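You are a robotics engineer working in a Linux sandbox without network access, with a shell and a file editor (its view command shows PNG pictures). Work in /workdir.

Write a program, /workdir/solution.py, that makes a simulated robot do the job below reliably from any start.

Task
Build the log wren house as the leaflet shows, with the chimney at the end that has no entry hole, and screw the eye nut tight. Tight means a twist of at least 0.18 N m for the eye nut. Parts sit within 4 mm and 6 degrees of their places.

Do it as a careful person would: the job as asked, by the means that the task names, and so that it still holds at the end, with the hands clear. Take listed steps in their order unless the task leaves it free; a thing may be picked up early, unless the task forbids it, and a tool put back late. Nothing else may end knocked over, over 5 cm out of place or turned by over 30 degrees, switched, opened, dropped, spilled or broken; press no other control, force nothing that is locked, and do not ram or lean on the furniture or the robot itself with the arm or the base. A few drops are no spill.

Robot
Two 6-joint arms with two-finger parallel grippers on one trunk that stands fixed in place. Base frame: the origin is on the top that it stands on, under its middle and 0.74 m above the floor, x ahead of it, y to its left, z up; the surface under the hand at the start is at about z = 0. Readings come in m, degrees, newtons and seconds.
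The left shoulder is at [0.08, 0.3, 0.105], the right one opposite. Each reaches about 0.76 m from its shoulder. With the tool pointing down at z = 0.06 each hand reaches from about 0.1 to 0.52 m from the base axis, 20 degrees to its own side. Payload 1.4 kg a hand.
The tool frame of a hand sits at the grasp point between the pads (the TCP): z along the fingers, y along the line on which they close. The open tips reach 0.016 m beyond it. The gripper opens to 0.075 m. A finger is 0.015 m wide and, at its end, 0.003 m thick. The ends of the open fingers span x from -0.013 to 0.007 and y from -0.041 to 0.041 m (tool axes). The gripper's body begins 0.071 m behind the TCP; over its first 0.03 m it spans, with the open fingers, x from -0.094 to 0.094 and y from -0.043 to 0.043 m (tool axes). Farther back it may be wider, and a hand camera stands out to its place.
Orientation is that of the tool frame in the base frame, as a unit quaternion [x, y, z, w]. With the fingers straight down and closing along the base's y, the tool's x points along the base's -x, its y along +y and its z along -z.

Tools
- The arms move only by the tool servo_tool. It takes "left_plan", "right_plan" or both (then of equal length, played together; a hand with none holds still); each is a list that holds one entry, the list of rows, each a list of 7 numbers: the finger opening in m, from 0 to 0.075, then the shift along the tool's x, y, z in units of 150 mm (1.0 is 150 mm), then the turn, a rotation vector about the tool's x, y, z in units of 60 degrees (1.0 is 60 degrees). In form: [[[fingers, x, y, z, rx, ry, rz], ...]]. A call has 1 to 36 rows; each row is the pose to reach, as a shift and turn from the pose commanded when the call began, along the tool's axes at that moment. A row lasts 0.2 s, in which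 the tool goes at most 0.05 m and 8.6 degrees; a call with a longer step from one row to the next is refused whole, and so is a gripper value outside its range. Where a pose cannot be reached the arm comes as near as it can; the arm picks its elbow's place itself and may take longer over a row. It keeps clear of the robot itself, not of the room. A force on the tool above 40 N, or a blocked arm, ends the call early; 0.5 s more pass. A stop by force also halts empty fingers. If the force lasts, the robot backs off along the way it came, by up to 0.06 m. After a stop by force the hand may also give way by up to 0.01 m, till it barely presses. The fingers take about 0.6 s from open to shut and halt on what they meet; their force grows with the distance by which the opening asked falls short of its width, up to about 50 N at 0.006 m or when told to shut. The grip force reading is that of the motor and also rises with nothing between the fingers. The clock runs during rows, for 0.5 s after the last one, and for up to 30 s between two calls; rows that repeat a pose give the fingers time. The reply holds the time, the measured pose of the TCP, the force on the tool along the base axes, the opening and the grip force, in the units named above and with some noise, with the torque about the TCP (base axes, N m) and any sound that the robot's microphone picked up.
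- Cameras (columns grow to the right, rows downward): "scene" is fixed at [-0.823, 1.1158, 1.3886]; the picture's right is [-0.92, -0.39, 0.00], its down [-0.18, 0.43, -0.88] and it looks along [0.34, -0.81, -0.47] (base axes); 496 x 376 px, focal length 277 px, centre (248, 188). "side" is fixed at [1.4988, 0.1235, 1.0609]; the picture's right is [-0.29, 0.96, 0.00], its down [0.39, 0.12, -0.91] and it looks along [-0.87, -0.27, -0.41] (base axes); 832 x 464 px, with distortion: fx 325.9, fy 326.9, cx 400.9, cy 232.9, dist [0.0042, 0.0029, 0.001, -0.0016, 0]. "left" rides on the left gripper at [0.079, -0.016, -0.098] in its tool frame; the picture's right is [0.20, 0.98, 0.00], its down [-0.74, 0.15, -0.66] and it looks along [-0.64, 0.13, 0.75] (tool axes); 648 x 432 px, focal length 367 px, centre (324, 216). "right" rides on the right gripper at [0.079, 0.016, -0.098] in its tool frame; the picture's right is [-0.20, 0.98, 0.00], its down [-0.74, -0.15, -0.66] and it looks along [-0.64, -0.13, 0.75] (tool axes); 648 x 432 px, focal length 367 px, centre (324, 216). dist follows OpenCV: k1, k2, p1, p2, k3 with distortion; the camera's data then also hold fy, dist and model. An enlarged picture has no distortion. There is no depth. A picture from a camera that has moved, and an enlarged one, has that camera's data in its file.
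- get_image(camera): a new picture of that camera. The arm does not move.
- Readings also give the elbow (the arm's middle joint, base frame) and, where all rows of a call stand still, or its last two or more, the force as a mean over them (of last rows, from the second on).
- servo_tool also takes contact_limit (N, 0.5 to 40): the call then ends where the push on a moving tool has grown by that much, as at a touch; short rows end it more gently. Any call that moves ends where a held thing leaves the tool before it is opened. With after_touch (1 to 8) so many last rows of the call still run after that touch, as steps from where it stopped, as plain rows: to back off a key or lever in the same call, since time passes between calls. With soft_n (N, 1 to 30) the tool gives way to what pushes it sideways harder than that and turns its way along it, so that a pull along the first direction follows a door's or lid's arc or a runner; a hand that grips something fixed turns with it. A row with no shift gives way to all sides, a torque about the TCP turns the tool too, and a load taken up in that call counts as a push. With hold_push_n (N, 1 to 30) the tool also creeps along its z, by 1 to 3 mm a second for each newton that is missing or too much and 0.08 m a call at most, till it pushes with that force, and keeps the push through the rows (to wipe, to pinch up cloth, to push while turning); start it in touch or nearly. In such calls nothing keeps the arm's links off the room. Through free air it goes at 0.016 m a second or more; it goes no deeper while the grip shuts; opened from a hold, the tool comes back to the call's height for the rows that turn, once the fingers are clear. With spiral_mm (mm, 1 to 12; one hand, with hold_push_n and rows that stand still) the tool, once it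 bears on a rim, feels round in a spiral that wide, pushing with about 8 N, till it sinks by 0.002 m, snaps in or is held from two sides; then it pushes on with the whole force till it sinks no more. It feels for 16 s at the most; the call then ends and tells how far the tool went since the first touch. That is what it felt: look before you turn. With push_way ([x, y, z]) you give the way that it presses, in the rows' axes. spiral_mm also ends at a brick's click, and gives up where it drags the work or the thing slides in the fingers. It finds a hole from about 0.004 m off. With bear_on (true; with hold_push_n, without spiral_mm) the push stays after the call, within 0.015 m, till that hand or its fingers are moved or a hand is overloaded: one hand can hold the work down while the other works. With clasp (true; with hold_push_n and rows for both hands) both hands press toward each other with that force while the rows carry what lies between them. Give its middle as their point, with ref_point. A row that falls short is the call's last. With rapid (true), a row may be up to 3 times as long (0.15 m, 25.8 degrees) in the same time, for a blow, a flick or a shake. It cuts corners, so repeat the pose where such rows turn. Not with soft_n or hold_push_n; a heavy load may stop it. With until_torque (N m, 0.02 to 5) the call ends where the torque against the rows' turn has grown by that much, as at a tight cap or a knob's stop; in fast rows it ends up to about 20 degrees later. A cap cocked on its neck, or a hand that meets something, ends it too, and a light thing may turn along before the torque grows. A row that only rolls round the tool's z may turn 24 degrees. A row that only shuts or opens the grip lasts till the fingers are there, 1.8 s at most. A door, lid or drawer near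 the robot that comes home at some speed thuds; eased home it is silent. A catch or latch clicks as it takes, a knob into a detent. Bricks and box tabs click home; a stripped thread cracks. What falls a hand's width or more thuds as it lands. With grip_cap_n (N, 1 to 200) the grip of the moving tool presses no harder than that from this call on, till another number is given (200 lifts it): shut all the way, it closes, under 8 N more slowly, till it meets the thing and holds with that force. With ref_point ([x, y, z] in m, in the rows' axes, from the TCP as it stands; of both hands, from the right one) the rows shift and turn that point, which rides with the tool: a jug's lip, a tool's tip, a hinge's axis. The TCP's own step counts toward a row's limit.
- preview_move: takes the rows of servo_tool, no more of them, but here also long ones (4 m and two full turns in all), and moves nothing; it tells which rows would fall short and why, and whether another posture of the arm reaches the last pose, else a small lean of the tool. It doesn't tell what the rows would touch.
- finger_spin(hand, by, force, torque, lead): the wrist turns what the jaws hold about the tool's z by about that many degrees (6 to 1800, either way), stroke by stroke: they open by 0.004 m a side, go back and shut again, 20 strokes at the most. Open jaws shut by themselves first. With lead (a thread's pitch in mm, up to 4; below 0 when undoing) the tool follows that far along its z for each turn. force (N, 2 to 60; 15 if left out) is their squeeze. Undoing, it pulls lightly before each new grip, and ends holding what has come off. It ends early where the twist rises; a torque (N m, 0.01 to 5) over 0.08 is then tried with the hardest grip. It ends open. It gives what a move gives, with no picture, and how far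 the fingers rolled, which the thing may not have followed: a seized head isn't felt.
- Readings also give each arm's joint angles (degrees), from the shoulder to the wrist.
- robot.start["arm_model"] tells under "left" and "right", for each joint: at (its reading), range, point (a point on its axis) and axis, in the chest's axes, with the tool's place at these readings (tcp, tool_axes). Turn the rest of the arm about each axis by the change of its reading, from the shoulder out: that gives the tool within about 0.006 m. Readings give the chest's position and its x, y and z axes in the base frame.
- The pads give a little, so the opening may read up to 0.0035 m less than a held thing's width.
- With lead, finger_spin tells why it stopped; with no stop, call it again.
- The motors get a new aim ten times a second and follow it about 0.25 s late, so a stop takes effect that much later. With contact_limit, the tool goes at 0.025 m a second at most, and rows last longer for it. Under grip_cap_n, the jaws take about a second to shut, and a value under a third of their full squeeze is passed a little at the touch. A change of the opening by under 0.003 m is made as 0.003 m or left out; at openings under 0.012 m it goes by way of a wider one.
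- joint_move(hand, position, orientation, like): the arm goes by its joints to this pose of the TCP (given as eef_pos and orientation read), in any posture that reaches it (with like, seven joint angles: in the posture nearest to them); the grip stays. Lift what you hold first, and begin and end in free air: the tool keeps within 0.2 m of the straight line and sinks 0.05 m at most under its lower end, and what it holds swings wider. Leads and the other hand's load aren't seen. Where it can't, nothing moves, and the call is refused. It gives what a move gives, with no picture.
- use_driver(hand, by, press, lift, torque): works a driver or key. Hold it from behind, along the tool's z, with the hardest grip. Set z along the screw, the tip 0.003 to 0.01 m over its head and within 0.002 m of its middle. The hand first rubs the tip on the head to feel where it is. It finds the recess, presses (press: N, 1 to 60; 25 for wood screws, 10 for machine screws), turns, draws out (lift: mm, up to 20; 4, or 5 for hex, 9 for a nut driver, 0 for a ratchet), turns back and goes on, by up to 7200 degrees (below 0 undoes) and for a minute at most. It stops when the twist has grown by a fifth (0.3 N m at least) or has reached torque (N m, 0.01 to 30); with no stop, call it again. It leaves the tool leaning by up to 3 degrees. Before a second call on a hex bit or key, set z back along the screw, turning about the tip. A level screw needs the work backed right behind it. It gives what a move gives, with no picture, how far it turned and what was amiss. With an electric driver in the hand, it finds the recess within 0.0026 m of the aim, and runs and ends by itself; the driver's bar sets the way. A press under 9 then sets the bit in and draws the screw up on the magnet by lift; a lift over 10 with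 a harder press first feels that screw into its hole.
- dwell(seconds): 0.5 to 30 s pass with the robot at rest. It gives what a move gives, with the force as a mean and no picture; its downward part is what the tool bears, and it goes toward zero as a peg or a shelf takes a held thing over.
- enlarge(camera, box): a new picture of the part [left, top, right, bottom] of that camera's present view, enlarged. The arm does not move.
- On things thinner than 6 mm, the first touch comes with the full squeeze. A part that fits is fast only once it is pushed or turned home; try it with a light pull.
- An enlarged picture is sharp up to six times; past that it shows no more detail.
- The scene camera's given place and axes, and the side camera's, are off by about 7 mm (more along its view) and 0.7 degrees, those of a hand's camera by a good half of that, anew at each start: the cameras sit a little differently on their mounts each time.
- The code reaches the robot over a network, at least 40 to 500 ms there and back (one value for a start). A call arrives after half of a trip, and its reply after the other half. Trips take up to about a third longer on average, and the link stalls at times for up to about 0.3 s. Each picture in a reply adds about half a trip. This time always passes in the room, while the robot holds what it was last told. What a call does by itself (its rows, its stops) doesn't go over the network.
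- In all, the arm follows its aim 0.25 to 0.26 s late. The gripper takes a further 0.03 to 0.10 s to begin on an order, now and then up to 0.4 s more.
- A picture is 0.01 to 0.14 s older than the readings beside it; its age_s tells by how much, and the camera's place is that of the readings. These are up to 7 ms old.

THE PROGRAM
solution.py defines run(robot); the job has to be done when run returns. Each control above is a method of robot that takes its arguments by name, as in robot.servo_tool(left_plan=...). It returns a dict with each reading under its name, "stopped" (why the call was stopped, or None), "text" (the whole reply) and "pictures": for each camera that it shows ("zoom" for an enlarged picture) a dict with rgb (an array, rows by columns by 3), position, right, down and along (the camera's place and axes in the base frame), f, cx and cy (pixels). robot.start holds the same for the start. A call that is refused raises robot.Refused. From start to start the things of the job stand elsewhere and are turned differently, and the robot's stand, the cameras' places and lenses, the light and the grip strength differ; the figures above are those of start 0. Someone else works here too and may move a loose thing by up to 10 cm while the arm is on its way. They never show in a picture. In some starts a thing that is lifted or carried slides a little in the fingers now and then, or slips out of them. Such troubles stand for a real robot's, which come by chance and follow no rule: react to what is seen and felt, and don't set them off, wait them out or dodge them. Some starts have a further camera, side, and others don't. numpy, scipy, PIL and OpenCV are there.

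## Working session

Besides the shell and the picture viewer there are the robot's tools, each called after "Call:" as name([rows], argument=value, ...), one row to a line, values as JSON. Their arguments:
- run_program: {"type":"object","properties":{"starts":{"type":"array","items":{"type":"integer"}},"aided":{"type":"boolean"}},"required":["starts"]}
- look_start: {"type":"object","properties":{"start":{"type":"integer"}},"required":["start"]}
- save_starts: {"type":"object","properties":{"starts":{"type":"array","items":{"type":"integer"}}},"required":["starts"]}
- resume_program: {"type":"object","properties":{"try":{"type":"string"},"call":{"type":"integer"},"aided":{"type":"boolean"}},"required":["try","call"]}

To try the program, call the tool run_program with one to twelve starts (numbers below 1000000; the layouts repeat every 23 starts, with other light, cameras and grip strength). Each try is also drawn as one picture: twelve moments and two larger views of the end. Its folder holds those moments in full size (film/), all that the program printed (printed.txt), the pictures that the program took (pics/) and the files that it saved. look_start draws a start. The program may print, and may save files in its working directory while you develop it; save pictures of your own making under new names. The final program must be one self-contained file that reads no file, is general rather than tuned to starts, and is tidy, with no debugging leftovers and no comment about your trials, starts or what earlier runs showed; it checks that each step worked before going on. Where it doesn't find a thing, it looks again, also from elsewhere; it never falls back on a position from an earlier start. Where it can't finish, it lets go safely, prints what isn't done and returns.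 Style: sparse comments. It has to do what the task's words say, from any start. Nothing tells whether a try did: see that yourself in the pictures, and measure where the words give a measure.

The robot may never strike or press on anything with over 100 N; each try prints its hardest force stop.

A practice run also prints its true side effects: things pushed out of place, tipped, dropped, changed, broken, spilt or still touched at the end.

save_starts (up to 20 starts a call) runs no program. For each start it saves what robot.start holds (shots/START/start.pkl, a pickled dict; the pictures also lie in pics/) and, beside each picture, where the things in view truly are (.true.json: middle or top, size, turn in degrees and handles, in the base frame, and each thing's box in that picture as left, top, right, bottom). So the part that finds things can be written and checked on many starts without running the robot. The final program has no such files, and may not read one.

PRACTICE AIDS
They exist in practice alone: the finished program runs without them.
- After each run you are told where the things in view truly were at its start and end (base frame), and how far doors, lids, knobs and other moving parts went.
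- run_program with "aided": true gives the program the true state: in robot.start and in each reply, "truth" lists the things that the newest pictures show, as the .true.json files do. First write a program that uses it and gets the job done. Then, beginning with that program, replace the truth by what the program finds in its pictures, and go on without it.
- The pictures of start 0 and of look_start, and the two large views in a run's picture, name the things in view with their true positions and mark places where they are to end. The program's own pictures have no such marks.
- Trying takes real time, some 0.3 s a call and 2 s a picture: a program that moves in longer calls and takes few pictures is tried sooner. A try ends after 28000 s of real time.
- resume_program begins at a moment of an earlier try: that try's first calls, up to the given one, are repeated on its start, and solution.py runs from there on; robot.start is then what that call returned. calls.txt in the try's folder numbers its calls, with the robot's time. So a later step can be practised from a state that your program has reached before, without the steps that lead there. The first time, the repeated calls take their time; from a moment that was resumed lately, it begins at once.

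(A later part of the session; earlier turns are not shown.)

```bash
cd /workdir; cat src/e_motion.py
```

```text
# ---------------------------------------------------------------- moving

OPEN = 0.075
ROOM = 18 * MM


class Setback(Exception):
    """A step went otherwise than planned."""


class NoWay(Setback):
    """No clear way was found; nothing has moved."""


class Arm:
    def __init__(self, side, reply):
        self.side, self.name, self.model = side, "left" if side > 0 else "right", ArmModel(side)
        self.held, self.grasp, self.slipped, self.width = None, None, False, OPEN
        self.slack, self.way, self.droop = np.zeros((3, 6))
        self.dead = np.array([0, 0.11, 0.07, 0.36, 0.48, 0.44]) * DEG
        self.read(reply)
        self.aim = self.goal = self.at = self.q

    def read(self, reply):
        """Joins the rounded joint and tool readings into finer joint angles."""
        angles, position, quat, self.opening, self.squeeze, self.torque = (
            np.array(reply[f"{self.name}_{key}"])
            for key in ("joint angles", "eef_pos", "orientation", "grip_width", "grip_force", "ft_torque"))
        q = (np.delete(angles, 2) - (0, 0, 0, 0, 90, 0)) * DEG * (-self.side, 1, 1, 1, self.side, -self.side)
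        T, points, axes = forward(self.side, q)
        A = np.r_[np.eye(6) / (0.03 * DEG), cross(axes, T[:3, 3] - points).T / (0.05 * MM), axes.T / (0.035 * DEG)]
        b = np.r_[np.zeros(6), (position - T[:3, 3]) / (0.05 * MM),
                  rotvec(Rotation.from_quat(quat).as_matrix() @ T[:3, :3].T) / (0.035 * DEG)]
        self.q = q + np.linalg.lstsq(A, b, rcond=None)[0]

    def chain(self, q=None):
        q = self.q if q is None else q
        return self.model.chain(q, self.model.error(q) + self.slack)

    def pose(self, q=None):
        return self.chain(q)[0]

    def joints(self, T):
        return self.model.joints(T) - self.slack

    def balls(self, q, opening, load=None):
        """Centres and radii of the balls that cover the load, the hand and the arm."""
        T, points, axes = self.chain(q)
        hand = hand_balls(opening)
        if load is not None:
            hand = np.r_[np.insert(load, 3, 0, axis=1), hand]
        centres, radii = arm_balls(self.side, T, points, axes)
        return np.concatenate([put(T, hand[:, :3]), centres], -2), np.r_[hand[:, 3], radii + 3 * MM]

    def take(self, body, grasp, pose):
        self.held, self.grasp, self.slipped, body.holder, body.askew = body, grasp, False, self.side, False
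        body.set(pose)

    def let_go(self):
        self.held.set(self.pose() @ self.held.pose)
        self.held.holder = None
        self.held = None

    def load(self):
        return None if self.held is None else put(self.held.pose, self.held.shape.balls)

    def aims(self, goals):
        """Commands that lead the joints by their friction."""
        out = []
        for self.goal in goals:
            moved = np.abs(self.goal - self.at) > 0.1 * DEG
            self.way = np.where(moved, np.sign(self.goal - self.at), self.way)
            self.at = np.where(moved, self.goal, self.at)
            out.append(self.goal + self.dead * self.way + self.droop)
        return np.array(out)

    def learn(self, gain=0.3):
        """In free air, what is left of a move tells of the load, and of where the wrist has stuck."""
        wrist = np.arange(6) > 2
        miss = np.clip(self.goal - self.q, -0.6 * DEG, 0.6 * DEG)
        self.droop = 0.85 * self.droop + gain * miss * np.where(wrist, np.abs(self.way), 1)
        self.at, self.way = np.where(wrist, self.q, self.at), np.where(wrist, 0, self.way)


def apart(centres, radii, others, sizes):
    """Least gap between each set of balls and another set."""
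    squares = (centres ** 2).sum(-1)[..., None] + (others ** 2).sum(-1) - 2 * centres @ others.T
    return (np.sqrt(np.maximum(squares, 0)) - sizes).min(-1) - radii


def paced(side, path, step, swing=7 * DEG):
    """Rows along a fine joint path, starting and ending gently."""
    T = forward(side, path)[0]
    cosine = (np.einsum("nij,nij->n", T[1:, :3, :3], T[:-1, :3, :3]) - 1) / 2
    cost = np.maximum(norm(np.diff(T[:, :3, 3], axis=0)) / step, np.arccos(np.clip(cosine, -1, 1)) / swing)
    s = np.r_[0, np.cumsum(cost + 1e-9)]
    for n in itertools.count(1):
        speed = np.minimum(np.minimum(np.arange(n), np.arange(n)[::-1]) * 0.35 + 0.4, 1)
        if speed.sum() >= s[-1]:
            at = np.cumsum(speed) / speed.sum() * s[-1]
            return np.column_stack([np.interp(at, s, column) for column in path.T])


def between(a, b):
    return np.linspace(a, b, int(np.abs((b - a) * (3, 3, 3, 2, 1.5, 1)).max() / (4.5 * DEG)) + 3)


class Rig:
    """Both arms, and what is known to stand round them."""

    def __init__(self, robot):
        self.robot, self.bodies, self.fixtures = robot, [], [Body("stand", np.eye(4))]
        self.arms = {side: Arm(side, robot.start) for side in (1, -1)}
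        self.random, self.lead = np.random.default_rng(0), None

    def call(self, name, **arguments):
        reply = getattr(self.robot, name)(**arguments)
        note("call", name, arguments, reply)
        if "left_eef_pos" in reply:
            for arm in self.arms.values():
                arm.read(reply)
        return reply

    def standing(self):
        return [b for b in self.bodies if b.holder is None]

    def room(self, arm, Q, opening, load=None, skip=(), alone=False):
        """Least clearance of an arm and its load at each of the joint readings Q."""
        centres, radii = arm.balls(Q, opening, load)
        low, high, wary = centres.min((0, 1)) - 0.1, centres.max((0, 1)) + 0.1, 0 if self.lead is None else 55 * MM

        def nearest(d, bodies, margin):
            for body in bodies:
                pose = body.pose
                middle = put(pose, body.shape.middle)
                if body not in skip and norm(middle - np.clip(middle, low, high)) < body.shape.radius:
                    d = np.minimum(d, body.shape.distance(put(inv(pose), centres), radii + margin) - radii)
            return d

        d = nearest(centres[..., 2] - radii, [b for b in self.standing() if b.kind != "leaflet"], 2 * ROOM + wary)
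        # While a part is astray, it may lie on the table or on any other.
        d = nearest(np.clip(d / 4, d - wary, d), self.fixtures, 2 * ROOM)
        column = np.array([(0.06, 0.3 * arm.side, z) for z in (0.04, 0.1)])
        d[:, :-3] = np.minimum(d[:, :-3], apart(centres[:, :-3], radii[:-3], column, 0.06))
        d = np.minimum(d.min(1), guard_gap(arm.side, *forward(arm.side, Q)[:2]))
        if not alone:
            other = self.arms[-arm.side]
            others, sizes = other.balls(other.q, other.opening, other.load())
            some = (np.arange(len(sizes)) % 3 == 0) | (sizes > 0.012)
            others, sizes = others[some], sizes[some] + 3 * MM
            near = (apart(centres[:, ::4].reshape(1, -1, 3), 0, others, sizes).reshape(len(d), -1).min(1) < 0.13)
            if near.any():
                d[near] = np.minimum(d[near], apart(centres[near], radii, others, sizes).min(1))
        return d

    def play(self, arm, goals, width=None, hold=0, **options):
        """Runs rows of joint goals; an early stop is a setback."""
        aims = arm.aims([*goals, *[goals[-1]] * hold])
        arm.width = arm.width if width is None else width
        while len(aims):
            steps = inv(forward(arm.side, arm.aim)[0]) @ forward(arm.side, aims[:36])[0]
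            turns = Rotation.from_matrix(steps[:, :3, :3]).as_rotvec()
            count = np.argmax(np.r_[norm(turns) > 168 * DEG, True])
            rows = np.c_[np.full(len(steps), arm.width), steps[:, :3, 3] / 0.15, turns / (60 * DEG)][:count]
            reply = self.call("servo_tool", **{arm.name + "_plan": [rows.tolist()]}, **options)
            short = "out of reach" in reply["text"] and np.abs(arm.q - aims[count - 1]).max() > 2 * DEG
            for hand in self.arms.values():
                hand.slipped = hand.held is not None and (hand.opening < 2.5 * MM or "left the tool" in reply["text"])
            slipped = any(hand.slipped for hand in self.arms.values())
            if reply["stopped"] or short or slipped:
                arm.aim = arm.goal = arm.at = arm.q
                arm.way = np.zeros(6)
                raise Setback("a part slipped out" if slipped else reply["stopped"] or "the arm fell short")
            arm.aim, aims = aims[count - 1], aims[count:]

    def grip(self, arm, width, **options):
        self.play(arm, [arm.goal], width, **options)

    def sync(self, arm):
        """Makes the commanded pose known again; the hand must be in free air."""
        T, q = forward(arm.side, arm.aim)[0], arm.aim / DEG
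        like = np.insert(q * (-arm.side, 1, 1, 1, arm.side, -arm.side) + (0, 0, 0, 0, 90, 0), 2, 0)
        try:
            self.call("joint_move", hand=arm.name, position=T[:3, 3].tolist(), like=like.tolist(),
                      orientation=Rotation.from_matrix(T[:3, :3]).as_quat().tolist())
        except self.robot.Refused:
            pass

    def track(self, arm, poses, step, start=None):
        """Rows that carry the tool straight from pose to pose."""
        rows, here = [], arm.pose(arm.goal if start is None else start)
        for T in poses:
            path = arm.joints(np.array([blend(here, T, t) for t in np.linspace(0, 1, 9)]))
            if leeway(arm.side, path).min() < -8 * DEG:
                raise Setback("a straight move is out of reach")
            rows += list(paced(arm.side, path, step))
            here = T
        return rows

    def line(self, arm, *poses, step=20 * MM, **options):
        self.play(arm, self.track(arm, poses, step), **options)

    def withdraw(self, arm, distance):
        """Backs a hand off, upward if it can."""
        for way in (EZ, unit(EZ - arm.pose()[:3, 2]), -arm.pose()[:3, 2]):
            T = shift(distance * way) @ arm.pose()
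            if leeway(arm.side, arm.joints(T)) > 0:
                return self.line(arm, T, step=10 * MM, hold=1)

    def escape(self, arm, q, opening):
        """Short steps from a tight spot toward the open."""
        way, load = [q], arm.load()
        room = self.room(arm, q[None], opening, load)[0]
        while room < 2 * ROOM and len(way) < 7:
            steps = self.random.normal(size=(80, 6)) * (1.5, 2, 3, 4, 4, 6) * DEG
            ends, middles = (self.room(arm, way[-1] + t * steps, opening, load) for t in (1, 0.5))
            ends[(middles < room - MM) | (leeway(arm.side, way[-1] + steps) < DEG)] = -1
            if ends.max() < room + MM:
                break
            room = ends.max()
            way.append(way[-1] + steps[ends.argmax()])
        return way

    def route(self, arm, goal, opening, wanted):
        """Corners of a short clear way in joint space, or None."""
        start, load, weight = arm.goal, arm.load(), np.array([3, 3, 3, 1.5, 1.5, 0.7])
        ends = np.array([start, goal])
        tips, tight = arm.pose(ends)[:, :3, 3], self.room(arm, ends, opening, load)

        def clear(Q):
            away = norm(arm.pose(Q)[:, None, :3, 3] - tips)
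            need = np.minimum((tight - 0.25 * np.abs(tight) - MM + 0.15 * away).min(1), wanted)
            return self.room(arm, Q, opening, load) >= need

        def passes(a, b):
            Q = between(a, b)
            return clear(Q[2::5]).all() and clear(Q).all()

        def straighten(way):
            far = next(k for k in range(len(way) - 1, 0, -1) if k == 1 or passes(way[0], way[k]))
            return [way[0], *(straighten(way[far:]) if far < len(way) - 1 else way[-1:])]

        if passes(start, goal):
            return [start, goal]
        low, high = joint_limits(arm.side)
        trees = [[[q], self.escape(arm, q, opening)] for q in ends]
        for spread in (3, 6, 10, 15, 22, 30, 40, 55):
            vias = start + self.random.random((90, 1)) * (goal - start)
            vias += self.random.normal(size=vias.shape) * spread * DEG * (0.7, 0.8, 1, 1.2, 1, 1)
            vias = np.clip(vias, np.maximum(low, (-9, -9, 24 * DEG, -9, -9, -9)) + 3 * DEG, high - 3 * DEG)
            vias = vias[clear(vias)]
            for via in vias[np.argsort(norm((vias - start) * weight) + norm((vias - goal) * weight))[:10]]:
                joined = []
                for tree in trees:
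                    nearest = tree[1:2] + sorted(tree[:1] + tree[2:], key=lambda way: norm((way[-1] - via) * weight))[:2]
                    way = next((way for way in nearest if passes(way[-1], via)), None)
                    if way is not None:
                        tree.append(way + [via])
                        joined.append(way)
                if len(joined) == 2:
                    return straighten(joined[0] + [via] + joined[1][::-1])
        return None

    def travel(self, arm, goal, width=None):
        """Goes through free air to these joint readings, and there opens the fingers if they have room."""
        corners = self.route(arm, goal, arm.opening, ROOM) or self.route(arm, goal, arm.opening, 0.5 * ROOM)
        if corners is None:
            raise NoWay("no clear way")
        self.sync(arm)
        arm.slack = np.zeros(6)
        self.play(arm, [q for a, b in zip(corners, corners[1:]) for q in paced(arm.side, between(a, b), 40 * MM)], hold=2)
        arm.learn(0.1)
        if width not in (None, arm.width) and self.room(arm, arm.q[None], width)[0] > 5 * MM:
            self.grip(arm, width)
```

```bash
cd /workdir; cat src/g_task.py
```

```text
# ---------------------------------------------------------------- grasps

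def pinches(width, points, leans, turns=(0, 180), rolls=(0,), sides=(0,), depth=7, best=0, extra=0, spare=16):
    """Grasps of a part (mm, degrees) from some of its sides; one that comes in rolled rights the part as it shuts."""
    for point, side, yaw, lean, roll in itertools.product(points, sides, turns, leans, rolls):
        G = frame(DOWN @ about(1, lean * DEG)) @ shift(-MM, 0, (depth - 14) * MM)
        at = shift(np.array(point) * MM) @ turn(EX * side * DEG) @ flat(0, 0, yaw * DEG)
        cost = extra + abs(lean) / 30 + abs(roll) / 5 + abs(point[0] * math.cos(yaw * DEG) + best) / 30
        openings = np.minimum((width + spare + np.array([0, 0.7 * abs(roll)])) * MM, OPEN)
        yield at @ G, at @ turn(EX * roll * DEG) @ G, cost, width * MM, *openings


def wedge_pinches():
    """A gable that lies on its face is taken between its foot and a slope."""
    for end, side in itertools.product((1, -1), (90, -90)):
        yaw = 90 - end * 90 - end * side / 90 * 17.5
        yield from pinches(50.6, [(26 * end, 0, 22.5)], WIDE, [yaw], ROLLS, [side], depth=4, extra=3)


class Hold:
    """How deep a kind of part sits in its place, from how high it is lowered, and its grasps.

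    Only those of the first group serve to fit it; the others are for moving it about."""

    def __init__(self, engage, rise, fitting, *others):
        self.engage, self.rise, fitting = engage * MM, rise * MM, list(fitting)
        columns = map(np.array, zip(*itertools.chain(fitting, *others)))
        self.grasps, self.reaches, self.costs, self.widths, self.releases, self.openings = columns
        self.unfit = np.where(np.arange(len(self.costs)) < len(fitting), 0, np.inf)
        self.rolled = np.where(np.abs(self.grasps - self.reaches).max((1, 2)) < 1e-9, 0, np.inf)


def along(xs, y=0, z=0):
    return [(s * x, y, z) for x in xs for s in ((1, -1) if x else (1,))]


LIFT = 45 * MM
STEEP, WIDE, FOUR, ROLLS = range(-30, 31, 10), range(-42, 43, 7), (0, 90, 180, 270), (0, 8, -8, 16, -16, 24, -24)
LEVEL = [s * lean for s in (1, -1) for lean in range(83, 133, 7)]
GABLE_HOLD = Hold(5.5, 34, pinches(20.5, [(0, 0, 50), *along([16], z=44)], WIDE, rolls=ROLLS), wedge_pinches())
HOLDS = dict(
    log=Hold(5.4, 28, pinches(20.7, along([0, 12, 26]), STEEP, best=12),
             pinches(21, along([0, 30, 73]), WIDE[::2], rolls=(0, 15, -15), sides=(0, 45, -45, 90, -90), depth=5, extra=2)),
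    plain=GABLE_HOLD, entry=GABLE_HOLD,
    roof=Hold(11, 26, pinches(13.5, along([0, 18], z=16), STEEP),
              pinches(13.5, along([0, 30], z=16), WIDE, rolls=ROLLS[:5], extra=3),
              *[pinches(5.6, along([0, 70], 45 * s, 2.8), range(-60, 61, 15), sides=[-90 * s], extra=3) for s in (1, -1)]),
    ridge=Hold(22, 42, pinches(41.2, along([0, 15, 35, 60], z=12), WIDE),
               pinches(9.7, [(58, 0, 27)], WIDE, FOUR, depth=4, extra=7),
               pinches(41.2, along([0, 35, 70], z=7), WIDE, rolls=ROLLS[:5], sides=(0, 180), extra=3),
               *[pinches(19.1, along([0, 35], 15 * s, 9.5), WIDE, rolls=ROLLS[:5], sides=[-90 * s], extra=3) for s in (1, -1)]),
    chimney=Hold(12, 28, pinches(24.3, [(0, 0, 22)], WIDE, FOUR),
                 pinches(24.3, [(0, 0, 22)], [49, 56, -49, -56] + LEVEL, FOUR, depth=5, extra=1),
                 pinches(24.3, [(0, 0, 7)], LEVEL, FOUR, depth=3, extra=3)),
    nut=Hold(4.4, 25, pinches(21, [(0, 0, 3)], (-83, -88), (90, 270), depth=3.5, spare=28),
             pinches(21, [(0, 0, 4.5)], [-69, -76, 69, 76] + LEVEL, (90, 270), depth=4),
             pinches(33, [(0, 0, 26.45)], WIDE[::2], (60, 90, 120, 240, 270, 300), sides=(90, -90), depth=2.5, extra=6),
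             pinches(6.2, [(0, 0, 38)], WIDE, depth=5, extra=4)))


# ---------------------------------------------------------------- choosing how to move a part

class Planner(Survey):
    doubt = 0.0

    def rate(self, arm, body, tools, rise, opening, care=1):
        """Cost of having the tool at these poses and risen from them; infinite where the arm or the room forbids."""
        Q = arm.model.joints(tools), arm.model.joints(shift(rise) @ tools)
        free = np.minimum(leeway(arm.side, Q[0]), leeway(arm.side, Q[1]))
        cost, i = np.full(len(free), np.inf), np.flatnonzero(free > 1.5 * DEG)
        if len(i):
            room = np.minimum(*[self.room(arm, q[i], opening, skip=[body], alone=True) for q in Q])
            strain = 1.5 * np.exp(-free[i] / (5 * DEG)) + 0.15 * np.abs(Q[0][i, 5]) + 2 * np.maximum(0, 55 * DEG - Q[0][i, 2])
            cost[i] = np.where(room > 0.5 * MM, care * strain + 3 * np.exp(-np.abs(room) / (2.5 * MM)), np.inf)
        return cost

    def taking(self, arm, body, pose, further):
        """Cost of each grasp for taking a part up from a pose, added to its further cost."""
        hold = HOLDS[body.kind]
        cost = further + hold.costs + self.random.random(len(hold.costs)) * self.doubt
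        for opening in np.unique(hold.openings[np.isfinite(cost)]):
            i = (hold.openings == opening) & np.isfinite(cost)
            cost[i] += self.rate(arm, body, pose @ hold.reaches[i], LIFT * EZ, opening)
        return cost

    def setting(self, arm, body, pose, rise, further, care=1):
        """Cost of each grasp for setting a part down at a pose, added to its further cost."""
        hold = HOLDS[body.kind]
        cost = further + np.zeros(len(hold.costs))
        for opening in np.unique(hold.releases[np.isfinite(cost)]):
            i = (hold.releases == opening) & np.isfinite(cost)
            grasps, each = np.unique(hold.grasps[i], axis=0, return_inverse=True)
            cost[i] += self.rate(arm, body, pose @ grasps, rise, opening, care)[each.ravel()]
        return cost

    def elbow_room(self, body, poses):
        """How far a part at these poses stays from where the house will stand; a small one needs more."""
        points = put(inv(self.base.pose) @ poses, body.shape.balls[::2])
        return SHAPES["site"].distance(points, 0.1).min(-1) - (43 * MM if body.shape.radius < 0.05 else 0)

    def spots(self, body, count, lying=None):
        """Poses in which a part can lie on a free patch of the table."""
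        x, y, yaw = self.random.uniform((0.12, -0.34, -math.pi), (0.52, 0.34, math.pi), (40 * count, 3)).T
        poses = flat(x, y, yaw) @ resting(body.kind, *(lying or RESTS[body.kind][0]))
        points = put(poses, body.shape.balls[::2])
        room = np.minimum(self.table.sides(points[..., 1]).min(1) - 0.03, self.elbow_room(body, poses))
        for other in self.standing() + self.fixtures:
            if other is not body:
                room = np.minimum(room, other.shape.distance(put(inv(other.pose), points), 0.04).min(1))
        order = np.argsort(-np.minimum(room, 0.035), kind="stable")[:count]
        return poses[order[room[order] > 12 * MM]]

    def meeting(self, giver, body, start, end, count=30000):
        """The best way for a hand to pass a part to the other one: its cost, both grasps and the part's pose."""
        hold, taker, back = HOLDS[body.kind], self.arms[-giver.side], shift(0, 0, -LIFT)
        if not (np.isfinite(start).any() and np.isfinite(end).any()):
            return np.inf, None, None, None
        g, k = (self.random.choice(len(c), count, p=unit(np.exp(-c / 5)) ** 2) for c in (start, end))
        poses = frame(Rotation.from_quat(self.random.normal(size=(count, 4))).as_matrix(),
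                      self.random.uniform((0.2, -0.2, 0.12), (0.46, 0.2, 0.3), (count, 3)))
        Q = np.array([arm.model.joints(poses @ hold.grasps[i] @ T) for arm, i in ((giver, g), (taker, k))
                      for T in (np.eye(4), back)])
        free = np.minimum(leeway(giver.side, Q[:2]), leeway(taker.side, Q[2:])).min(0)
        cost, best = start[g] + end[k] + 3 * np.exp(-free / (8 * DEG)), (np.inf, None, None, None)
        for i in np.flatnonzero(free > 5 * DEG)[:500]:
            if cost[i] < best[0]:
                wide = hold.releases[g[i]], hold.openings[k[i]]
                (a, ra), (b, rb) = giver.balls(Q[:2, i], wide[0]), taker.balls(Q[2:, i], wide[1])
                clear = min(apart(a, ra, b[0], rb).min(), apart(b, rb, a[0], ra).min())
                total = cost[i] + 6 * math.exp(-abs(clear) / (8 * MM))
                if clear > 5 * MM and total < best[0] and all(
                        self.room(arm, q, w, put(inv(hold.grasps[j]), body.shape.balls), [body], True).min() > 1.5 * ROOM
                        for arm, q, w, j in ((giver, Q[:2, i], wide[0], g[i]), (taker, Q[2:, i], wide[1], k[i]))):
                    best = total, g[i], k[i], poses[i]
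        return best

    def plan(self, parts, aims, aside=False):
        """The best part, arm and grasp, the other hand's grasp and meeting place if need be, and where to take it.

        That is one of the aims, or a spot from which they are easier to get to."""
        hold, arms, plans = HOLDS[parts[0].kind], list(self.arms.values()), [(np.inf,)]
        goals = {arm: [(aim, self.setting(arm, parts[0], aim(), hold.rise * aim()[:3, 2], hold.unfit, 2)) for aim in aims]
                 for arm in arms}
        ends = {arm: np.min([cost for _, cost in goals[arm]], axis=0) if aims else hold.unfit for arm in arms}

        def cheapest(options, k):
            return min(options, key=lambda option: option[1][k])[0]

        for body, arm in itertools.product([] if aside else parts, arms):
            cost = self.taking(arm, body, body.pose, ends[arm])
            plans.append((cost.min(), body, arm, cost.argmin(), None, cheapest(goals[arm], cost.argmin())))
        for body in parts if min(p[0] for p in plans) > 9 else ():
            starts = {arm: self.taking(arm, body, body.pose, 0) for arm in arms}
            onward = {arm: [] if aside else list(goals[arm]) for arm in arms}
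            for spot in self.spots(body, 60) if np.isfinite(list(starts.values())).any() else ():
                later = min(self.taking(arm, body, spot, end).min() for arm, end in ends.items())
                for arm, start in starts.items() if later < np.inf else ():
                    cost = 0.5 * self.setting(arm, body, spot, LIFT * EZ, np.where(start < np.inf, 0, hold.unfit)) + later + 2
                    onward[arm].append((spot, cost + 4))
                    cost = cost + 0.5 * start
                    plans.append((cost.min(), body, arm, cost.argmin(), None, spot))
            for giver, taker in (arms, arms[::-1]) if min(p[0] for p in plans) > 18 else ():
                end = np.min([cost for _, cost in onward[taker]] + [hold.unfit + np.inf], axis=0) + hold.costs + hold.rolled
                cost, g, k, pose = self.meeting(giver, body, starts[giver], end)
                if cost < np.inf:
                    plans.append((0.5 * cost + 12, body, giver, g, (k, pose), cheapest(onward[taker], k)))
        best = min(plans, key=lambda p: p[0])
        note("log", "cost", best[0])
        if best[0] == np.inf:
            raise Setback(f"no grasp takes the {parts[0].kind} to its place")
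        return best[1:]


# ---------------------------------------------------------------- handling parts

class Hands(Planner):
    def park(self, arm):
        self.travel(arm, arm.model.joints(frame(DOWN, (0.27, 0.36 * arm.side, 0.14))))

    def go(self, arm, T, width=None):
        """Travels to a pose; the other arm makes way if it has to."""
        goal = arm.model.joints(T)
        if leeway(arm.side, goal) < -4 * DEG:
            raise Setback("a pose is out of reach")
        room, alone = (self.room(arm, goal[None], OPEN, arm.load(), alone=alone)[0] for alone in (False, True))
        if room < min(alone, 2 * ROOM):
            self.park(self.arms[-arm.side])
        try:
            self.travel(arm, goal, width)
        except NoWay:
            self.park(self.arms[-arm.side])
            self.travel(arm, goal, width)

    def clasp(self, arm, body, k, pose, way):
        """Comes in along a way and shuts the fingers on a part; gives its pose in the hand, or None on a miss."""
        hold = HOLDS[body.kind]
        tool = pose @ hold.reaches[k]
        self.grip(arm, hold.openings[k])
        self.line(arm, shift(8 * MM * way) @ tool, step=15 * MM, hold=1)
        arm.learn()
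        self.line(arm, tool, step=4 * MM, hold=1)
        held = inv(arm.pose()) @ tool @ inv(hold.grasps[k])
        self.grip(arm, 0.0, hold=1)
        note("log", "grip", body.kind, arm.opening * 1e3, (held - inv(hold.grasps[k]))[:3, 3] * 1e3)
        if abs(arm.opening + MM - hold.widths[k]) < 4 * MM + 0.05 * hold.widths[k]:
            return held
        self.grip(arm, hold.openings[k])
        self.line(arm, shift(LIFT * way) @ tool, step=12 * MM, hold=1)
        return None

    def regard(self, arm):
        """Finds how a part has come to sit in the hand."""
        body, view, tries = arm.held, self.shoot(arm, self.stances()), []
        for attempt in range(12):
            slide = self.random.normal(size=6) * (6 * MM, 0, 3 * MM, 0, 12 * DEG, 0) * min(attempt, 1)
            guess = Body(body.kind, nudge(slide) @ body.pose, arm.side)
            guess.pinch(3, 4)
            others = [b for b in self.bodies if b is not body]
            tries.append((agreement(fit([view], [guess], [guess.var], others, (6, 2.5, 1.2))), guess.pose))
            if tries[-1][0] > 0.6:
                break
        score, pose = max(tries, key=lambda t: t[0])
        body.set(pose if score > 0.4 else body.pose)
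        note("measure", self, [view], [body], [], {body: score})

    def pick(self, arm, body, k):
        self.go(arm, shift(LIFT * EZ) @ body.pose @ HOLDS[body.kind].reaches[k], OPEN)
        before = body.pose
        if self.review(arm)[1].get(body, 0) < 0.45 or gap(before, body.pose)[0] > 9 * MM:
            self.lose(body)
        if self.lead is not None:
            raise Setback("a part is not where it was")
        held = self.clasp(arm, body, k, body.pose, EZ)
        if held is None:
            self.lose(body)
            raise Setback("the grip missed")
        arm.take(body, k, held)
        self.line(arm, shift(LIFT * EZ) @ arm.pose(arm.goal), step=15 * MM, hold=1)
        arm.learn(0.1)
        self.regard(arm)

    def hand_over(self, giver, k, pose):
        body, taker, back = giver.held, self.arms[-giver.side], shift(0, 0, -LIFT)
        hold = HOLDS[body.kind]
        self.go(giver, pose @ hold.grasps[giver.grasp])
        self.regard(giver)
        hover = taker.model.joints(giver.pose() @ body.pose @ hold.grasps[k] @ back)
        if leeway(taker.side, hover) < 0:
            raise Setback("the hands cannot meet")
        self.travel(taker, hover, OPEN)
        body.loosen(4, 2.5)
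        if self.measure([self.shoot(taker, self.stances())], [body], reaches=(9, 5, 2.5, 1.2))[body] < 0.45:
            raise Setback("the other hand does not see the part")
        held = self.clasp(taker, body, k, giver.pose() @ body.pose, -taker.pose()[:3, 2])
        if held is None:
            raise Setback("the other hand missed the part")
        giver.held = None
        taker.take(body, k, held)
        self.grip(giver, hold.releases[giver.grasp], hold=2)
        self.line(giver, giver.pose(giver.goal) @ back, step=10 * MM, hold=1)
        self.park(giver)
        self.regard(taker)

    def release(self, arm, rise):
        body, pose = arm.held, arm.pose()
        arm.let_go()
        self.line(arm, pose, width=HOLDS[body.kind].releases[arm.grasp], hold=3)
        self.line(arm, shift(rise) @ pose, step=12 * MM, hold=2)
        arm.learn(0.1)

    def set_down(self, arm, spot):
        body = arm.held
        self.go(arm, shift(LIFT * EZ) @ spot @ inv(body.pose))
        self.review(arm)
        self.regard(arm)
        self.line(arm, *[shift(0, 0, z * MM) @ spot @ inv(body.pose) for z in (8, -3)], step=8 * MM, hold=1)
        self.release(arm, LIFT * EZ)
        body.set(spot)
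        self.review(arm)

    def unload(self, arm):
        """Lays a held part on the table in whatever way its grasp allows."""
        body = arm.held
        only = np.where(np.arange(len(HOLDS[body.kind].costs)) == arm.grasp, 0, np.inf)
        for roll, pitch in RESTS[body.kind]:
            spots = [T for s in (1, -1) for T in self.spots(body, 30, (s * roll, pitch))]
            costs = [self.setting(arm, body, T, LIFT * EZ, only).min() for T in spots]
            if np.isfinite(costs).any():
                return self.set_down(arm, spots[np.argmin(costs + self.random.random(len(costs)) * self.doubt)])
        raise Setback(f"there is no room to lay the {body.kind} down")

    def recover(self):
        """Gets both hands empty and clear of things after a setback."""
        for arm in self.arms.values():
            if arm.held is not None and arm.slipped:
                body = arm.held
                arm.let_go()
                self.lose(body)
            if arm.held is None and arm.width < 0.02:
                self.grip(arm, max(float(arm.opening) + 16 * MM, 0.036), hold=2)
        for arm in sorted(self.arms.values(), key=lambda a: a.held is not None):
            if self.room(arm, arm.q[None], arm.opening, arm.load())[0] < ROOM:
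                self.withdraw(arm, 30 * MM)
        for arm in self.arms.values():
            if arm.held is not None:
                self.regard(arm)
                self.unload(arm)
```

```bash
cd /workdir; cat src/h_house.py
```

```text
# ---------------------------------------------------------------- building

COURSE, NUT_ON_ROD = 11.48 * MM, 175.6 * MM
STEPS = ["the walls"] * 12 + ["the gables"] * 2 + ["the roof boards"] * 2 + ["the ridge", "the chimney", "the eye nut"]


class Builder(Hands):
    def marks(self):
        """The house so far, each part free to have shifted within its play."""
        for body in self.built:
            body.loosen([0.5, 0.5, 0.15], [0.6 if body.kind in ("plain", "entry") else 0.15, 0.15, 0.3])
        self.base.loosen([0.5, 0.5, 0.01], [0.01, 0.01, 0.2])
        return [self.cleats, self.base, *self.built]

    def inspect(self, arm, body, touching=False):
        """Where both cameras show a part to be among those of the house, and how sure that is."""
        other, stances = self.arms[-arm.side], self.stances(0.35 if touching else 0.1)
        points = put(body.state(stances)[0], body.shape.balls)
        views = [self.shoot(arm, stances), self.shoot(other, stances, np.r_[points, points - 25 * MM * EZ])]
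        score = self.measure(views, [body], self.marks(), (4, 2.2, 1.2), learn=not touching)[body]
        return body.state(stances)[0], score

    def watch(self, arm, body, keep=True):
        """Has the other hand's camera look at a part from the side."""
        points = put(body.state(self.stances())[0], body.shape.balls)
        near = 0.16 + 0.7 * body.shape.radius
        return any(self.face(self.arms[-arm.side], points, (near, near + more), rise, [body], keep)
                   for more, rise in ((0.1, (12, 40)), (0.2, (0, 60))))

    def lower(self, arm, target):
        """Rehearses the way down until it ends right over the place, then presses on; tells if the hand sank."""
        body = arm.held
        engage = HOLDS[body.kind].engage

        def tool(height):
            return target @ shift(*-self.drift, height) @ inv(body.pose)

        def error():
            return (inv(target) @ arm.pose() @ body.pose)[:3, 3]

        for _ in range(3):
            self.line(arm, tool(engage + 12 * MM), tool(engage + 2 * MM), step=5 * MM, hold=1)
            miss = error()[:2]
            note("log", "  rehearse", error() * 1e3, rotvec(inv(target) @ arm.pose() @ body.pose) / DEG, (arm.q - arm.goal) / DEG, self.drift * 1e3)
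            if np.abs(miss).max() < 0.8 * MM:
                break
            self.rehearsals = min(self.rehearsals + 1, 3)
            self.drift = self.drift + miss / (self.rehearsals + 0.5)
        self.line(arm, tool(engage - 10 * MM), step=4 * MM, hold=1)
        note("log", "  peck", error() * 1e3, rotvec(inv(target) @ arm.pose() @ body.pose) / DEG, (arm.q - arm.goal) / DEG)
        if error()[2] > engage - (2.5 if engage < 6 * MM else 5) * MM:
            return False
        if engage > 6 * MM:
            self.line(arm, tool(-5 * MM), step=4 * MM, hold=1)
            note("log", "  down", error() * 1e3)
        return True

    def sits(self, body, T, target, allowance=0.0):
        """Whether both ends of a part at T are in their place; the limit eases a little after setbacks."""
        ends = np.outer((1, -1), EX) * min(0.055, body.shape.high[0]) * (body.kind != "nut")
        miss = put(inv(target) @ T, ends) - ends
        angle = math.acos(min(T[:3, 2] @ target[:3, 2], 1)) if body.kind == "nut" else gap(T, target)[1]
        note("log", "  misfit", miss.ravel() * 1e3, rotvec(inv(target) @ T) / DEG)
        worst = max(np.abs(miss * (1.3, 1.3, 1.5)).max() / MM, 0.7 * angle / DEG)
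        return worst < 3.3 + allowance + min(0.3 * self.doubt, 1.5)

    def place(self, arm, aim):
        body, target = arm.held, aim()
        rise = HOLDS[body.kind].rise * target[:3, 2]
        self.go(arm, shift(rise) @ target @ inv(body.pose))
        self.drift, self.rehearsals = np.zeros(2), 0
        for attempt in range(12):
            if attempt % 4 == 0:
                self.watch(arm, body, keep=not attempt)
            body.pinch(2.5, 3)
            if self.inspect(arm, body)[1] < 0.5:
                self.regard(arm)
                body.pinch(2.5, 3)
                self.inspect(arm, body)
            offset = min(max(attempt - 2, 0) * 0.3, 1.5) * MM * about(2, 2.4 * attempt)[0]
            if self.lower(arm, aim() @ shift(offset)):
                body.pinch(2, 3)
                if self.sits(body, self.inspect(arm, body, touching=True)[0], aim(), 0.3):
                    break
            hover = shift(0.8 * rise) @ aim() @ inv(body.pose)
            self.line(arm, shift(0.8 * rise) @ arm.pose(), hover, step=8 * MM, hold=2)
            arm.learn(0.1)
        else:
            self.shaken = True
            raise Setback(f"the {body.kind} would not go in")
        body.askew = True
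        self.release(arm, rise)
        for look in range(3):
            body.set(aim(), 1.5, 1.5)
            T, score = self.inspect(arm, body)
            note("log", "PLACED", body.kind, attempt, score, body.pose[:3, 3] * 1e3)
            if self.sits(body, T, aim()) and score > 0.4:
                return self.accept(body, aim)
            self.watch(arm, body, keep=False)
        if score < 0.5:
            self.lose(body)
        raise Setback(f"the {body.kind} does not sit")

    def accept(self, body, aim):
        body.askew, body.aim, self.doubt = False, aim, 0.0
        self.built.append(body)

    def wall(self, course, sign, flip):
        """Place of a log or gable: by the plan, drawn toward the notches of the logs below."""
        spot = (sign * 0.055, 0, math.pi / 2 + flip) if course % 2 else (0, sign * 0.055, flip)
        T = self.base.pose @ flat(*spot, DIM["sill_z"] * MM + min(course, 6) * COURSE)
        if course == 1:
            return T
        notches = np.array([put(inv(T) @ b.pose, (s * 0.055, 0, 0)) for s in (1, -1)
                            for b in self.built[2 * course - 4:2 * course - 2]])
        a, b = (notches[norm(notches[:, :2] - (s * 0.055, 0)).argmin()] for s in (1, -1))
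        return T @ flat(*(0.7 * (a + b)[:2] / 2), 0.7 * (a - b)[1] / 0.11)

    def slope(self, sign, flip):
        """Place of a roof board, on the gables' pegs."""
        pitch = math.atan2(DIM["apex"] - DIM["eave"], DIM["gable_l"])
        feet = [put(turn(EY * s * pitch), EX * s * DIM["peg_s"] * MM) + EZ * DIM["apex"] * MM for s in (1, -1)]
        gables = sorted(self.built[12:14], key=lambda b: b.pose[0, 3])
        near, far = (max(put(b.pose, feet), key=lambda p: sign * p[1]) for b in gables)
        heading = math.atan2((far - near)[1], (far - near)[0])
        return flat(*((near + far) / 2)[:2], heading, (near + far)[2] / 2) @ turn(-EX * sign * pitch) @ flat(0, 0, flip)

    def crest(self):
        near, far = sorted((put(b.pose, EZ * DIM["apex"] * MM) for b in self.built[12:14]), key=lambda p: p[0])
        heading = math.atan2((far - near)[1], (far - near)[0])
        return flat(*self.base.pose[:2, 3], heading, (near + far)[2] / 2 + (9.1 - DIM["ridge_v"]) * MM)

    def flue(self, yaw):
        return self.built[16].pose @ flat(DIM["stub_x"] * MM, 0, yaw, DIM["ridge_h"] * MM)

    def rod(self, yaw):
        return self.base.pose @ flat(0, 0, yaw, NUT_ON_ROD)

    def vacancies(self, n):
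        """What the leaflet asks for after n parts: kinds of part, each with a function that gives its place."""
        flips = (0, math.pi)
        if n < 14:
            wanted = [("log" if n < 12 else "plain" if s > 0 else "entry", partial(self.wall, n // 2 + 1, s, f))
                      for s in (1, -1) for f in flips]
        elif n < 16:
            wanted = [("roof", partial(self.slope, s, f)) for s in (1, -1) for f in flips]
        elif n == 16:
            wanted = [("ridge", self.crest)]
        elif n == 17:
            wanted = [("chimney", partial(self.flue, yaw * DEG)) for yaw in FOUR]
        else:
            wanted = [("nut", partial(self.rod, yaw * DEG)) for yaw in range(0, 360, 15)]
        return [(kind, aim) for kind, aim in wanted if all(gap(aim(), b.pose)[0] > 9 * MM for b in self.built[-1:])]

    def audit(self):
        """Looks the house over from both sides; what has come out of place is taken off the list of built parts."""
        points, views = put(self.built[-1].pose, self.built[-1].shape.balls), []
        points = np.r_[points, 2 * self.base.pose[:3, 3] * (1, 1, 0) + points * (-1, -1, 1)]
        for _ in range(2):
            views += self.glance(points, (0.24, 0.34), (25, 60), views)
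        top = self.built[-4:]
        for body in top:
            body.loosen(2, 2)
        edges = fit(views, top, [b.var for b in top], [b for b in self.bodies if b not in top], (5, 2.5, 1.2)) if views else []
        note("measure", self, views, top, [], {b: agreement(edges, b) for b in top})
        gone = [b for b in top if agreement(edges, b) < 0.35 and sum(e.count for e in edges if e.body is b) > 80]
        moved = [b for b in top if b.kind != "nut" and not self.sits(b, b.pose, b.aim(), 2.0)]
        if gone or moved:
            first = min(map(self.built.index, gone + moved))
            for body in self.built[first:]:
                body.askew = True
            del self.built[first:]
        for body in gone:
            self.lose(body)
        self.shaken = False

    def move(self, parts, aims, aside=False):
        body, arm, k, meeting, goal = self.plan(parts, aims, aside)
        note("plan", self, body, arm, k, goal, meeting)
        self.pick(arm, body, k)
        if meeting is not None:
            self.hand_over(arm, *meeting)
            arm = self.arms[-arm.side]
        if callable(goal):
            self.place(arm, goal)
        else:
            self.set_down(arm, goal)

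    def advance(self):
        """Takes one more part to its place, or a step nearer to it."""
        if self.missing and (self.lead is not None or self.doubt):
            self.search()
        if self.shaken and self.built:
            return self.audit()
        wanted, loose = self.vacancies(len(self.built)), self.loose()
        astray = sorted((b for b in loose if b.askew), key=lambda b: put(b.pose, b.shape.middle)[2])
        for body, (kind, aim) in itertools.product(astray, wanted):
            if body.kind == kind and self.sits(body, body.pose, aim()):
                return self.accept(body, aim)
        if astray:
            aims = [aim for kind, aim in wanted if kind == astray[-1].kind and len(astray) == 1]
            return self.move(astray[-1:], aims, aside=not aims)
        cramped = [b for b in loose if b.kind == "nut" and self.elbow_room(b, b.pose) < 8 * MM]
        if cramped and len(self.built) in (6, 8, 10) and not self.doubt:
            return self.move(cramped, [aim for _, aim in self.vacancies(18)], aside=True)
        kinds = [kind for kind, _ in wanted if any(b.kind == kind for b in loose)]
        if not kinds:
            raise Setback(f"no {wanted[0][0]} is to be found")
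        kind = kinds[int(self.doubt) % 2 * -1]
        self.move([b for b in loose if b.kind == kind], [aim for w, aim in wanted if w == kind])


# ---------------------------------------------------------------- the eye nut

EYE_TOP, FORK_END = 39.9 * MM, 108 * DEG
TIGHT, TIGHT_READING = 0.33, 0.45
EYE_GRASPS = Hold(0, 25, pinches(6.2, [(0, 0, DIM["ring_z"])], (-60, -50, -40, 40, 50, 60), depth=3, spare=18))


class Job(Builder):
    tight, upset, setbacks = False, False, 0

    def play_left(self, nut):
        """The gap between the nut and the ridge."""
        return nut.pose[2, 3] - put(self.built[16].pose, EZ * DIM["ridge_h"] * MM)[2]

    def sight_nut(self, arm, nut, sure=True):
        """Finds the nut's height and heading; it tries other headings where the expected one fits badly."""
        stances, others, tries = self.stances(0.2), [b for b in self.bodies if b is not nut], []
        view = self.shoot(arm, stances, put(nut.pose, box(70, 70, (-20, 55)) * MM))
        for yaw in np.array([0, 20, -20, 40, -40, 60, -60, 80, -80]) * DEG:
            guess = Body("nut", nut.pose @ flat(0, 0, yaw))
            guess.loosen([1.5, 1.5, 1], [0.5, 0.5, 10])
            tries.append((agreement(fit([view], [guess], [guess.var], others, (4, 2.2, 1.2))), guess.pose))
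            if sure and tries[-1][0] > 0.65:
                break
        score, pose = max(tries, key=lambda t: t[0])
        nut.set(flat(*pose[:2, 3], yaw_of(pose), pose[2, 3]))
        note("measure", self, [view], [nut], [], {nut: score})
        note("log", "NUT seen", nut.pose[:3, 3] * 1e3, yaw_of(nut.pose) / DEG, "gap", self.play_left(nut) * 1e3, len(tries))
        if score < 0.4:
            self.shaken = True
            raise Setback("the nut is not seen on its rod")

    def fork(self, arm, nut, rolls, lift=0.0):
        """Tool poses astride the top of the eye, leaning outward no more than the wrist needs."""
        top = shift(nut.pose[:3, 3] + (EYE_TOP + lift) * EZ) @ flat(0, 0, self.bearing(arm, nut))
        T = top @ frame(about(1, -np.arange(0, 36, 0.25) * DEG) @ DOWN) @ flat(0, 0, np.reshape(rolls, (-1, 1)))
        T = T @ shift(3 * MM, 0, -3 * MM)
        return T[np.arange(len(T)), (leeway(arm.side, arm.model.joints(T)) > 2 * DEG).argmax(1)]

    def bearing(self, arm, nut):
        return math.atan2(nut.pose[1, 3] - 0.3 * arm.side, nut.pose[0, 3] - 0.06)

    def run_down(self, nut):
        """Twirls the nut down its thread between half-open fingers until it resists."""
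        arm, hover = self.arms[1 if nut.pose[1, 3] > 0 else -1], 22 * MM

        def aligned():
            return wrap(self.bearing(arm, nut) - yaw_of(nut.pose) + FORK_END - math.pi / 2, math.pi) - FORK_END + math.pi / 2

        def sweep(a, b):
            rolls = np.linspace(a, b, int(abs(b - a) / (6.5 * DEG)) + 2)
            self.play(arm, arm.joints(self.fork(arm, nut, rolls)), hold=1)

        self.park(self.arms[-arm.side])
        roll = aligned()
        self.go(arm, self.fork(arm, nut, roll, hover)[0], 0.046)
        self.sight_nut(arm, nut, sure=False)
        self.line(arm, self.fork(arm, nut, roll)[0], step=8 * MM, hold=1)
        resists = False
        for _ in range(20):
            sweep(roll, aligned())
            self.grip(arm, 0.012, hold=2)
            for start, roll in itertools.pairwise(np.linspace(aligned(), FORK_END, 3)):
                sweep(start, roll)
                resists = arm.squeeze > 4.5
                note("log", "NUT fork", roll / DEG, arm.squeeze, arm.torque)
                if resists:
                    break
            nut.set(flat(*nut.pose[:2, 3], self.bearing(arm, nut) - roll + 15 * DEG, nut.pose[2, 3] - 0.4 * MM))
            self.grip(arm, 0.046, hold=1)
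            self.sight_nut(arm, nut)
            if resists:
                break
        self.line(arm, self.fork(arm, nut, roll, hover)[0], step=8 * MM, hold=1)

    def wrench(self, nut):
        """One stroke with a firm grip on the eye; tells if the twist came up to tight."""
        up, steps, choices = shift(EYE_GRASPS.rise * EZ), flat(0, 0, np.arange(10, -150, -10) * DEG), []
        for arm, (G, cost) in itertools.product(self.arms.values(), zip(EYE_GRASPS.grasps, EYE_GRASPS.costs)):
            free = np.isfinite(self.rate(arm, nut, nut.pose @ steps @ G, up[:3, 3], EYE_GRASPS.openings[0]))
            count = np.argmin(np.r_[free, False])
            choices.append((count - cost / 2 - self.random.random() * self.doubt, count, arm, G))
        _, count, arm, G = max(choices, key=lambda c: c[0])
        if count < 4:
            raise Setback("the eye nut is out of reach")
        self.park(self.arms[-arm.side])
        self.go(arm, up @ nut.pose @ steps[0] @ G, EYE_GRASPS.openings[0])
        self.sight_nut(arm, nut, sure=False)
        self.line(arm, up @ nut.pose @ steps[0] @ G, up @ nut.pose @ G, step=8 * MM, hold=1)
        wanted = max(arm.torque[2] + TIGHT, TIGHT_READING)
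        note("log", "NUT idle", arm.name, count, arm.torque)
        self.line(arm, nut.pose @ G, step=6 * MM, hold=1)
        self.grip(arm, 0.0, hold=1)
        gripped, tight = 3.5 * MM < arm.opening < 8 * MM, False
        start, held = nut.pose, inv(arm.pose()) @ nut.pose
        for step in steps[2:count] if gripped else ():
            self.line(arm, start @ step @ G, step=8 * MM, hold=1)
            nut.set(flat(*start[:2, 3], yaw_of(arm.pose() @ held), start[2, 3]))
            twist = arm.torque[2]
            note("log", "NUT turn", yaw_of(step) / DEG, yaw_of(inv(start) @ nut.pose) / DEG, arm.torque, arm.opening * 1e3)
            if twist > wanted - 0.03:
                self.call("dwell", seconds=0.5)
                tight = (twist + arm.torque[2]) / 2 > wanted
                note("log", "NUT dwell", arm.torque)
                if tight:
                    break
        self.grip(arm, EYE_GRASPS.openings[0], hold=1)
        self.line(arm, up @ nut.pose @ G, step=8 * MM, hold=1)
        self.sight_nut(arm, nut)
        return tight

    def screw(self):
        nut = self.built[-1]
        if self.play_left(nut) > 1.5 * MM:
            self.run_down(nut)
        for _ in range(8):
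            if self.wrench(nut):
                self.tight = self.play_left(nut) < 2 * MM
                break
        if not self.tight:
            raise Setback("the eye nut does not come tight")

    def work(self):
        """Goes on to the end, starting afresh after each setback until too many come in a row."""
        while not self.tight:
            try:
                if self.upset:
                    self.recover()
                    self.upset = False
                if not self.ready:
                    self.survey()
                elif len(self.built) < len(STEPS) or self.shaken:
                    self.advance()
                else:
                    self.screw()
                note("checkpoint", self)
            except (Setback, self.robot.Refused) as trouble:
                note("log", "SETBACK", trouble)
                self.upset, self.doubt, self.setbacks = True, self.doubt + 1, self.setbacks + 1
                if self.doubt > 10 or self.setbacks > 45:
                    raise

    def finish(self):
        """Lets go of what is held and takes both hands away from the house."""
        for step in (self.recover, *[partial(self.park, arm) for arm in self.arms.values()] * 2):
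            try:
                step()
            except (Setback, self.robot.Refused) as trouble:
                print("While clearing the hands:", trouble)


def run(robot):
    job = Job(robot)
    try:
        job.work()
    except (Setback, robot.Refused) as trouble:
        print("Stopped:", trouble)
    job.finish()
    undone = [*dict.fromkeys(STEPS[len(job.built):]), *([] if job.tight else ["tightening the eye nut"])]
    print("Not done: " + ", ".join(undone) if undone else "The house is built and the eye nut is tight.")
```

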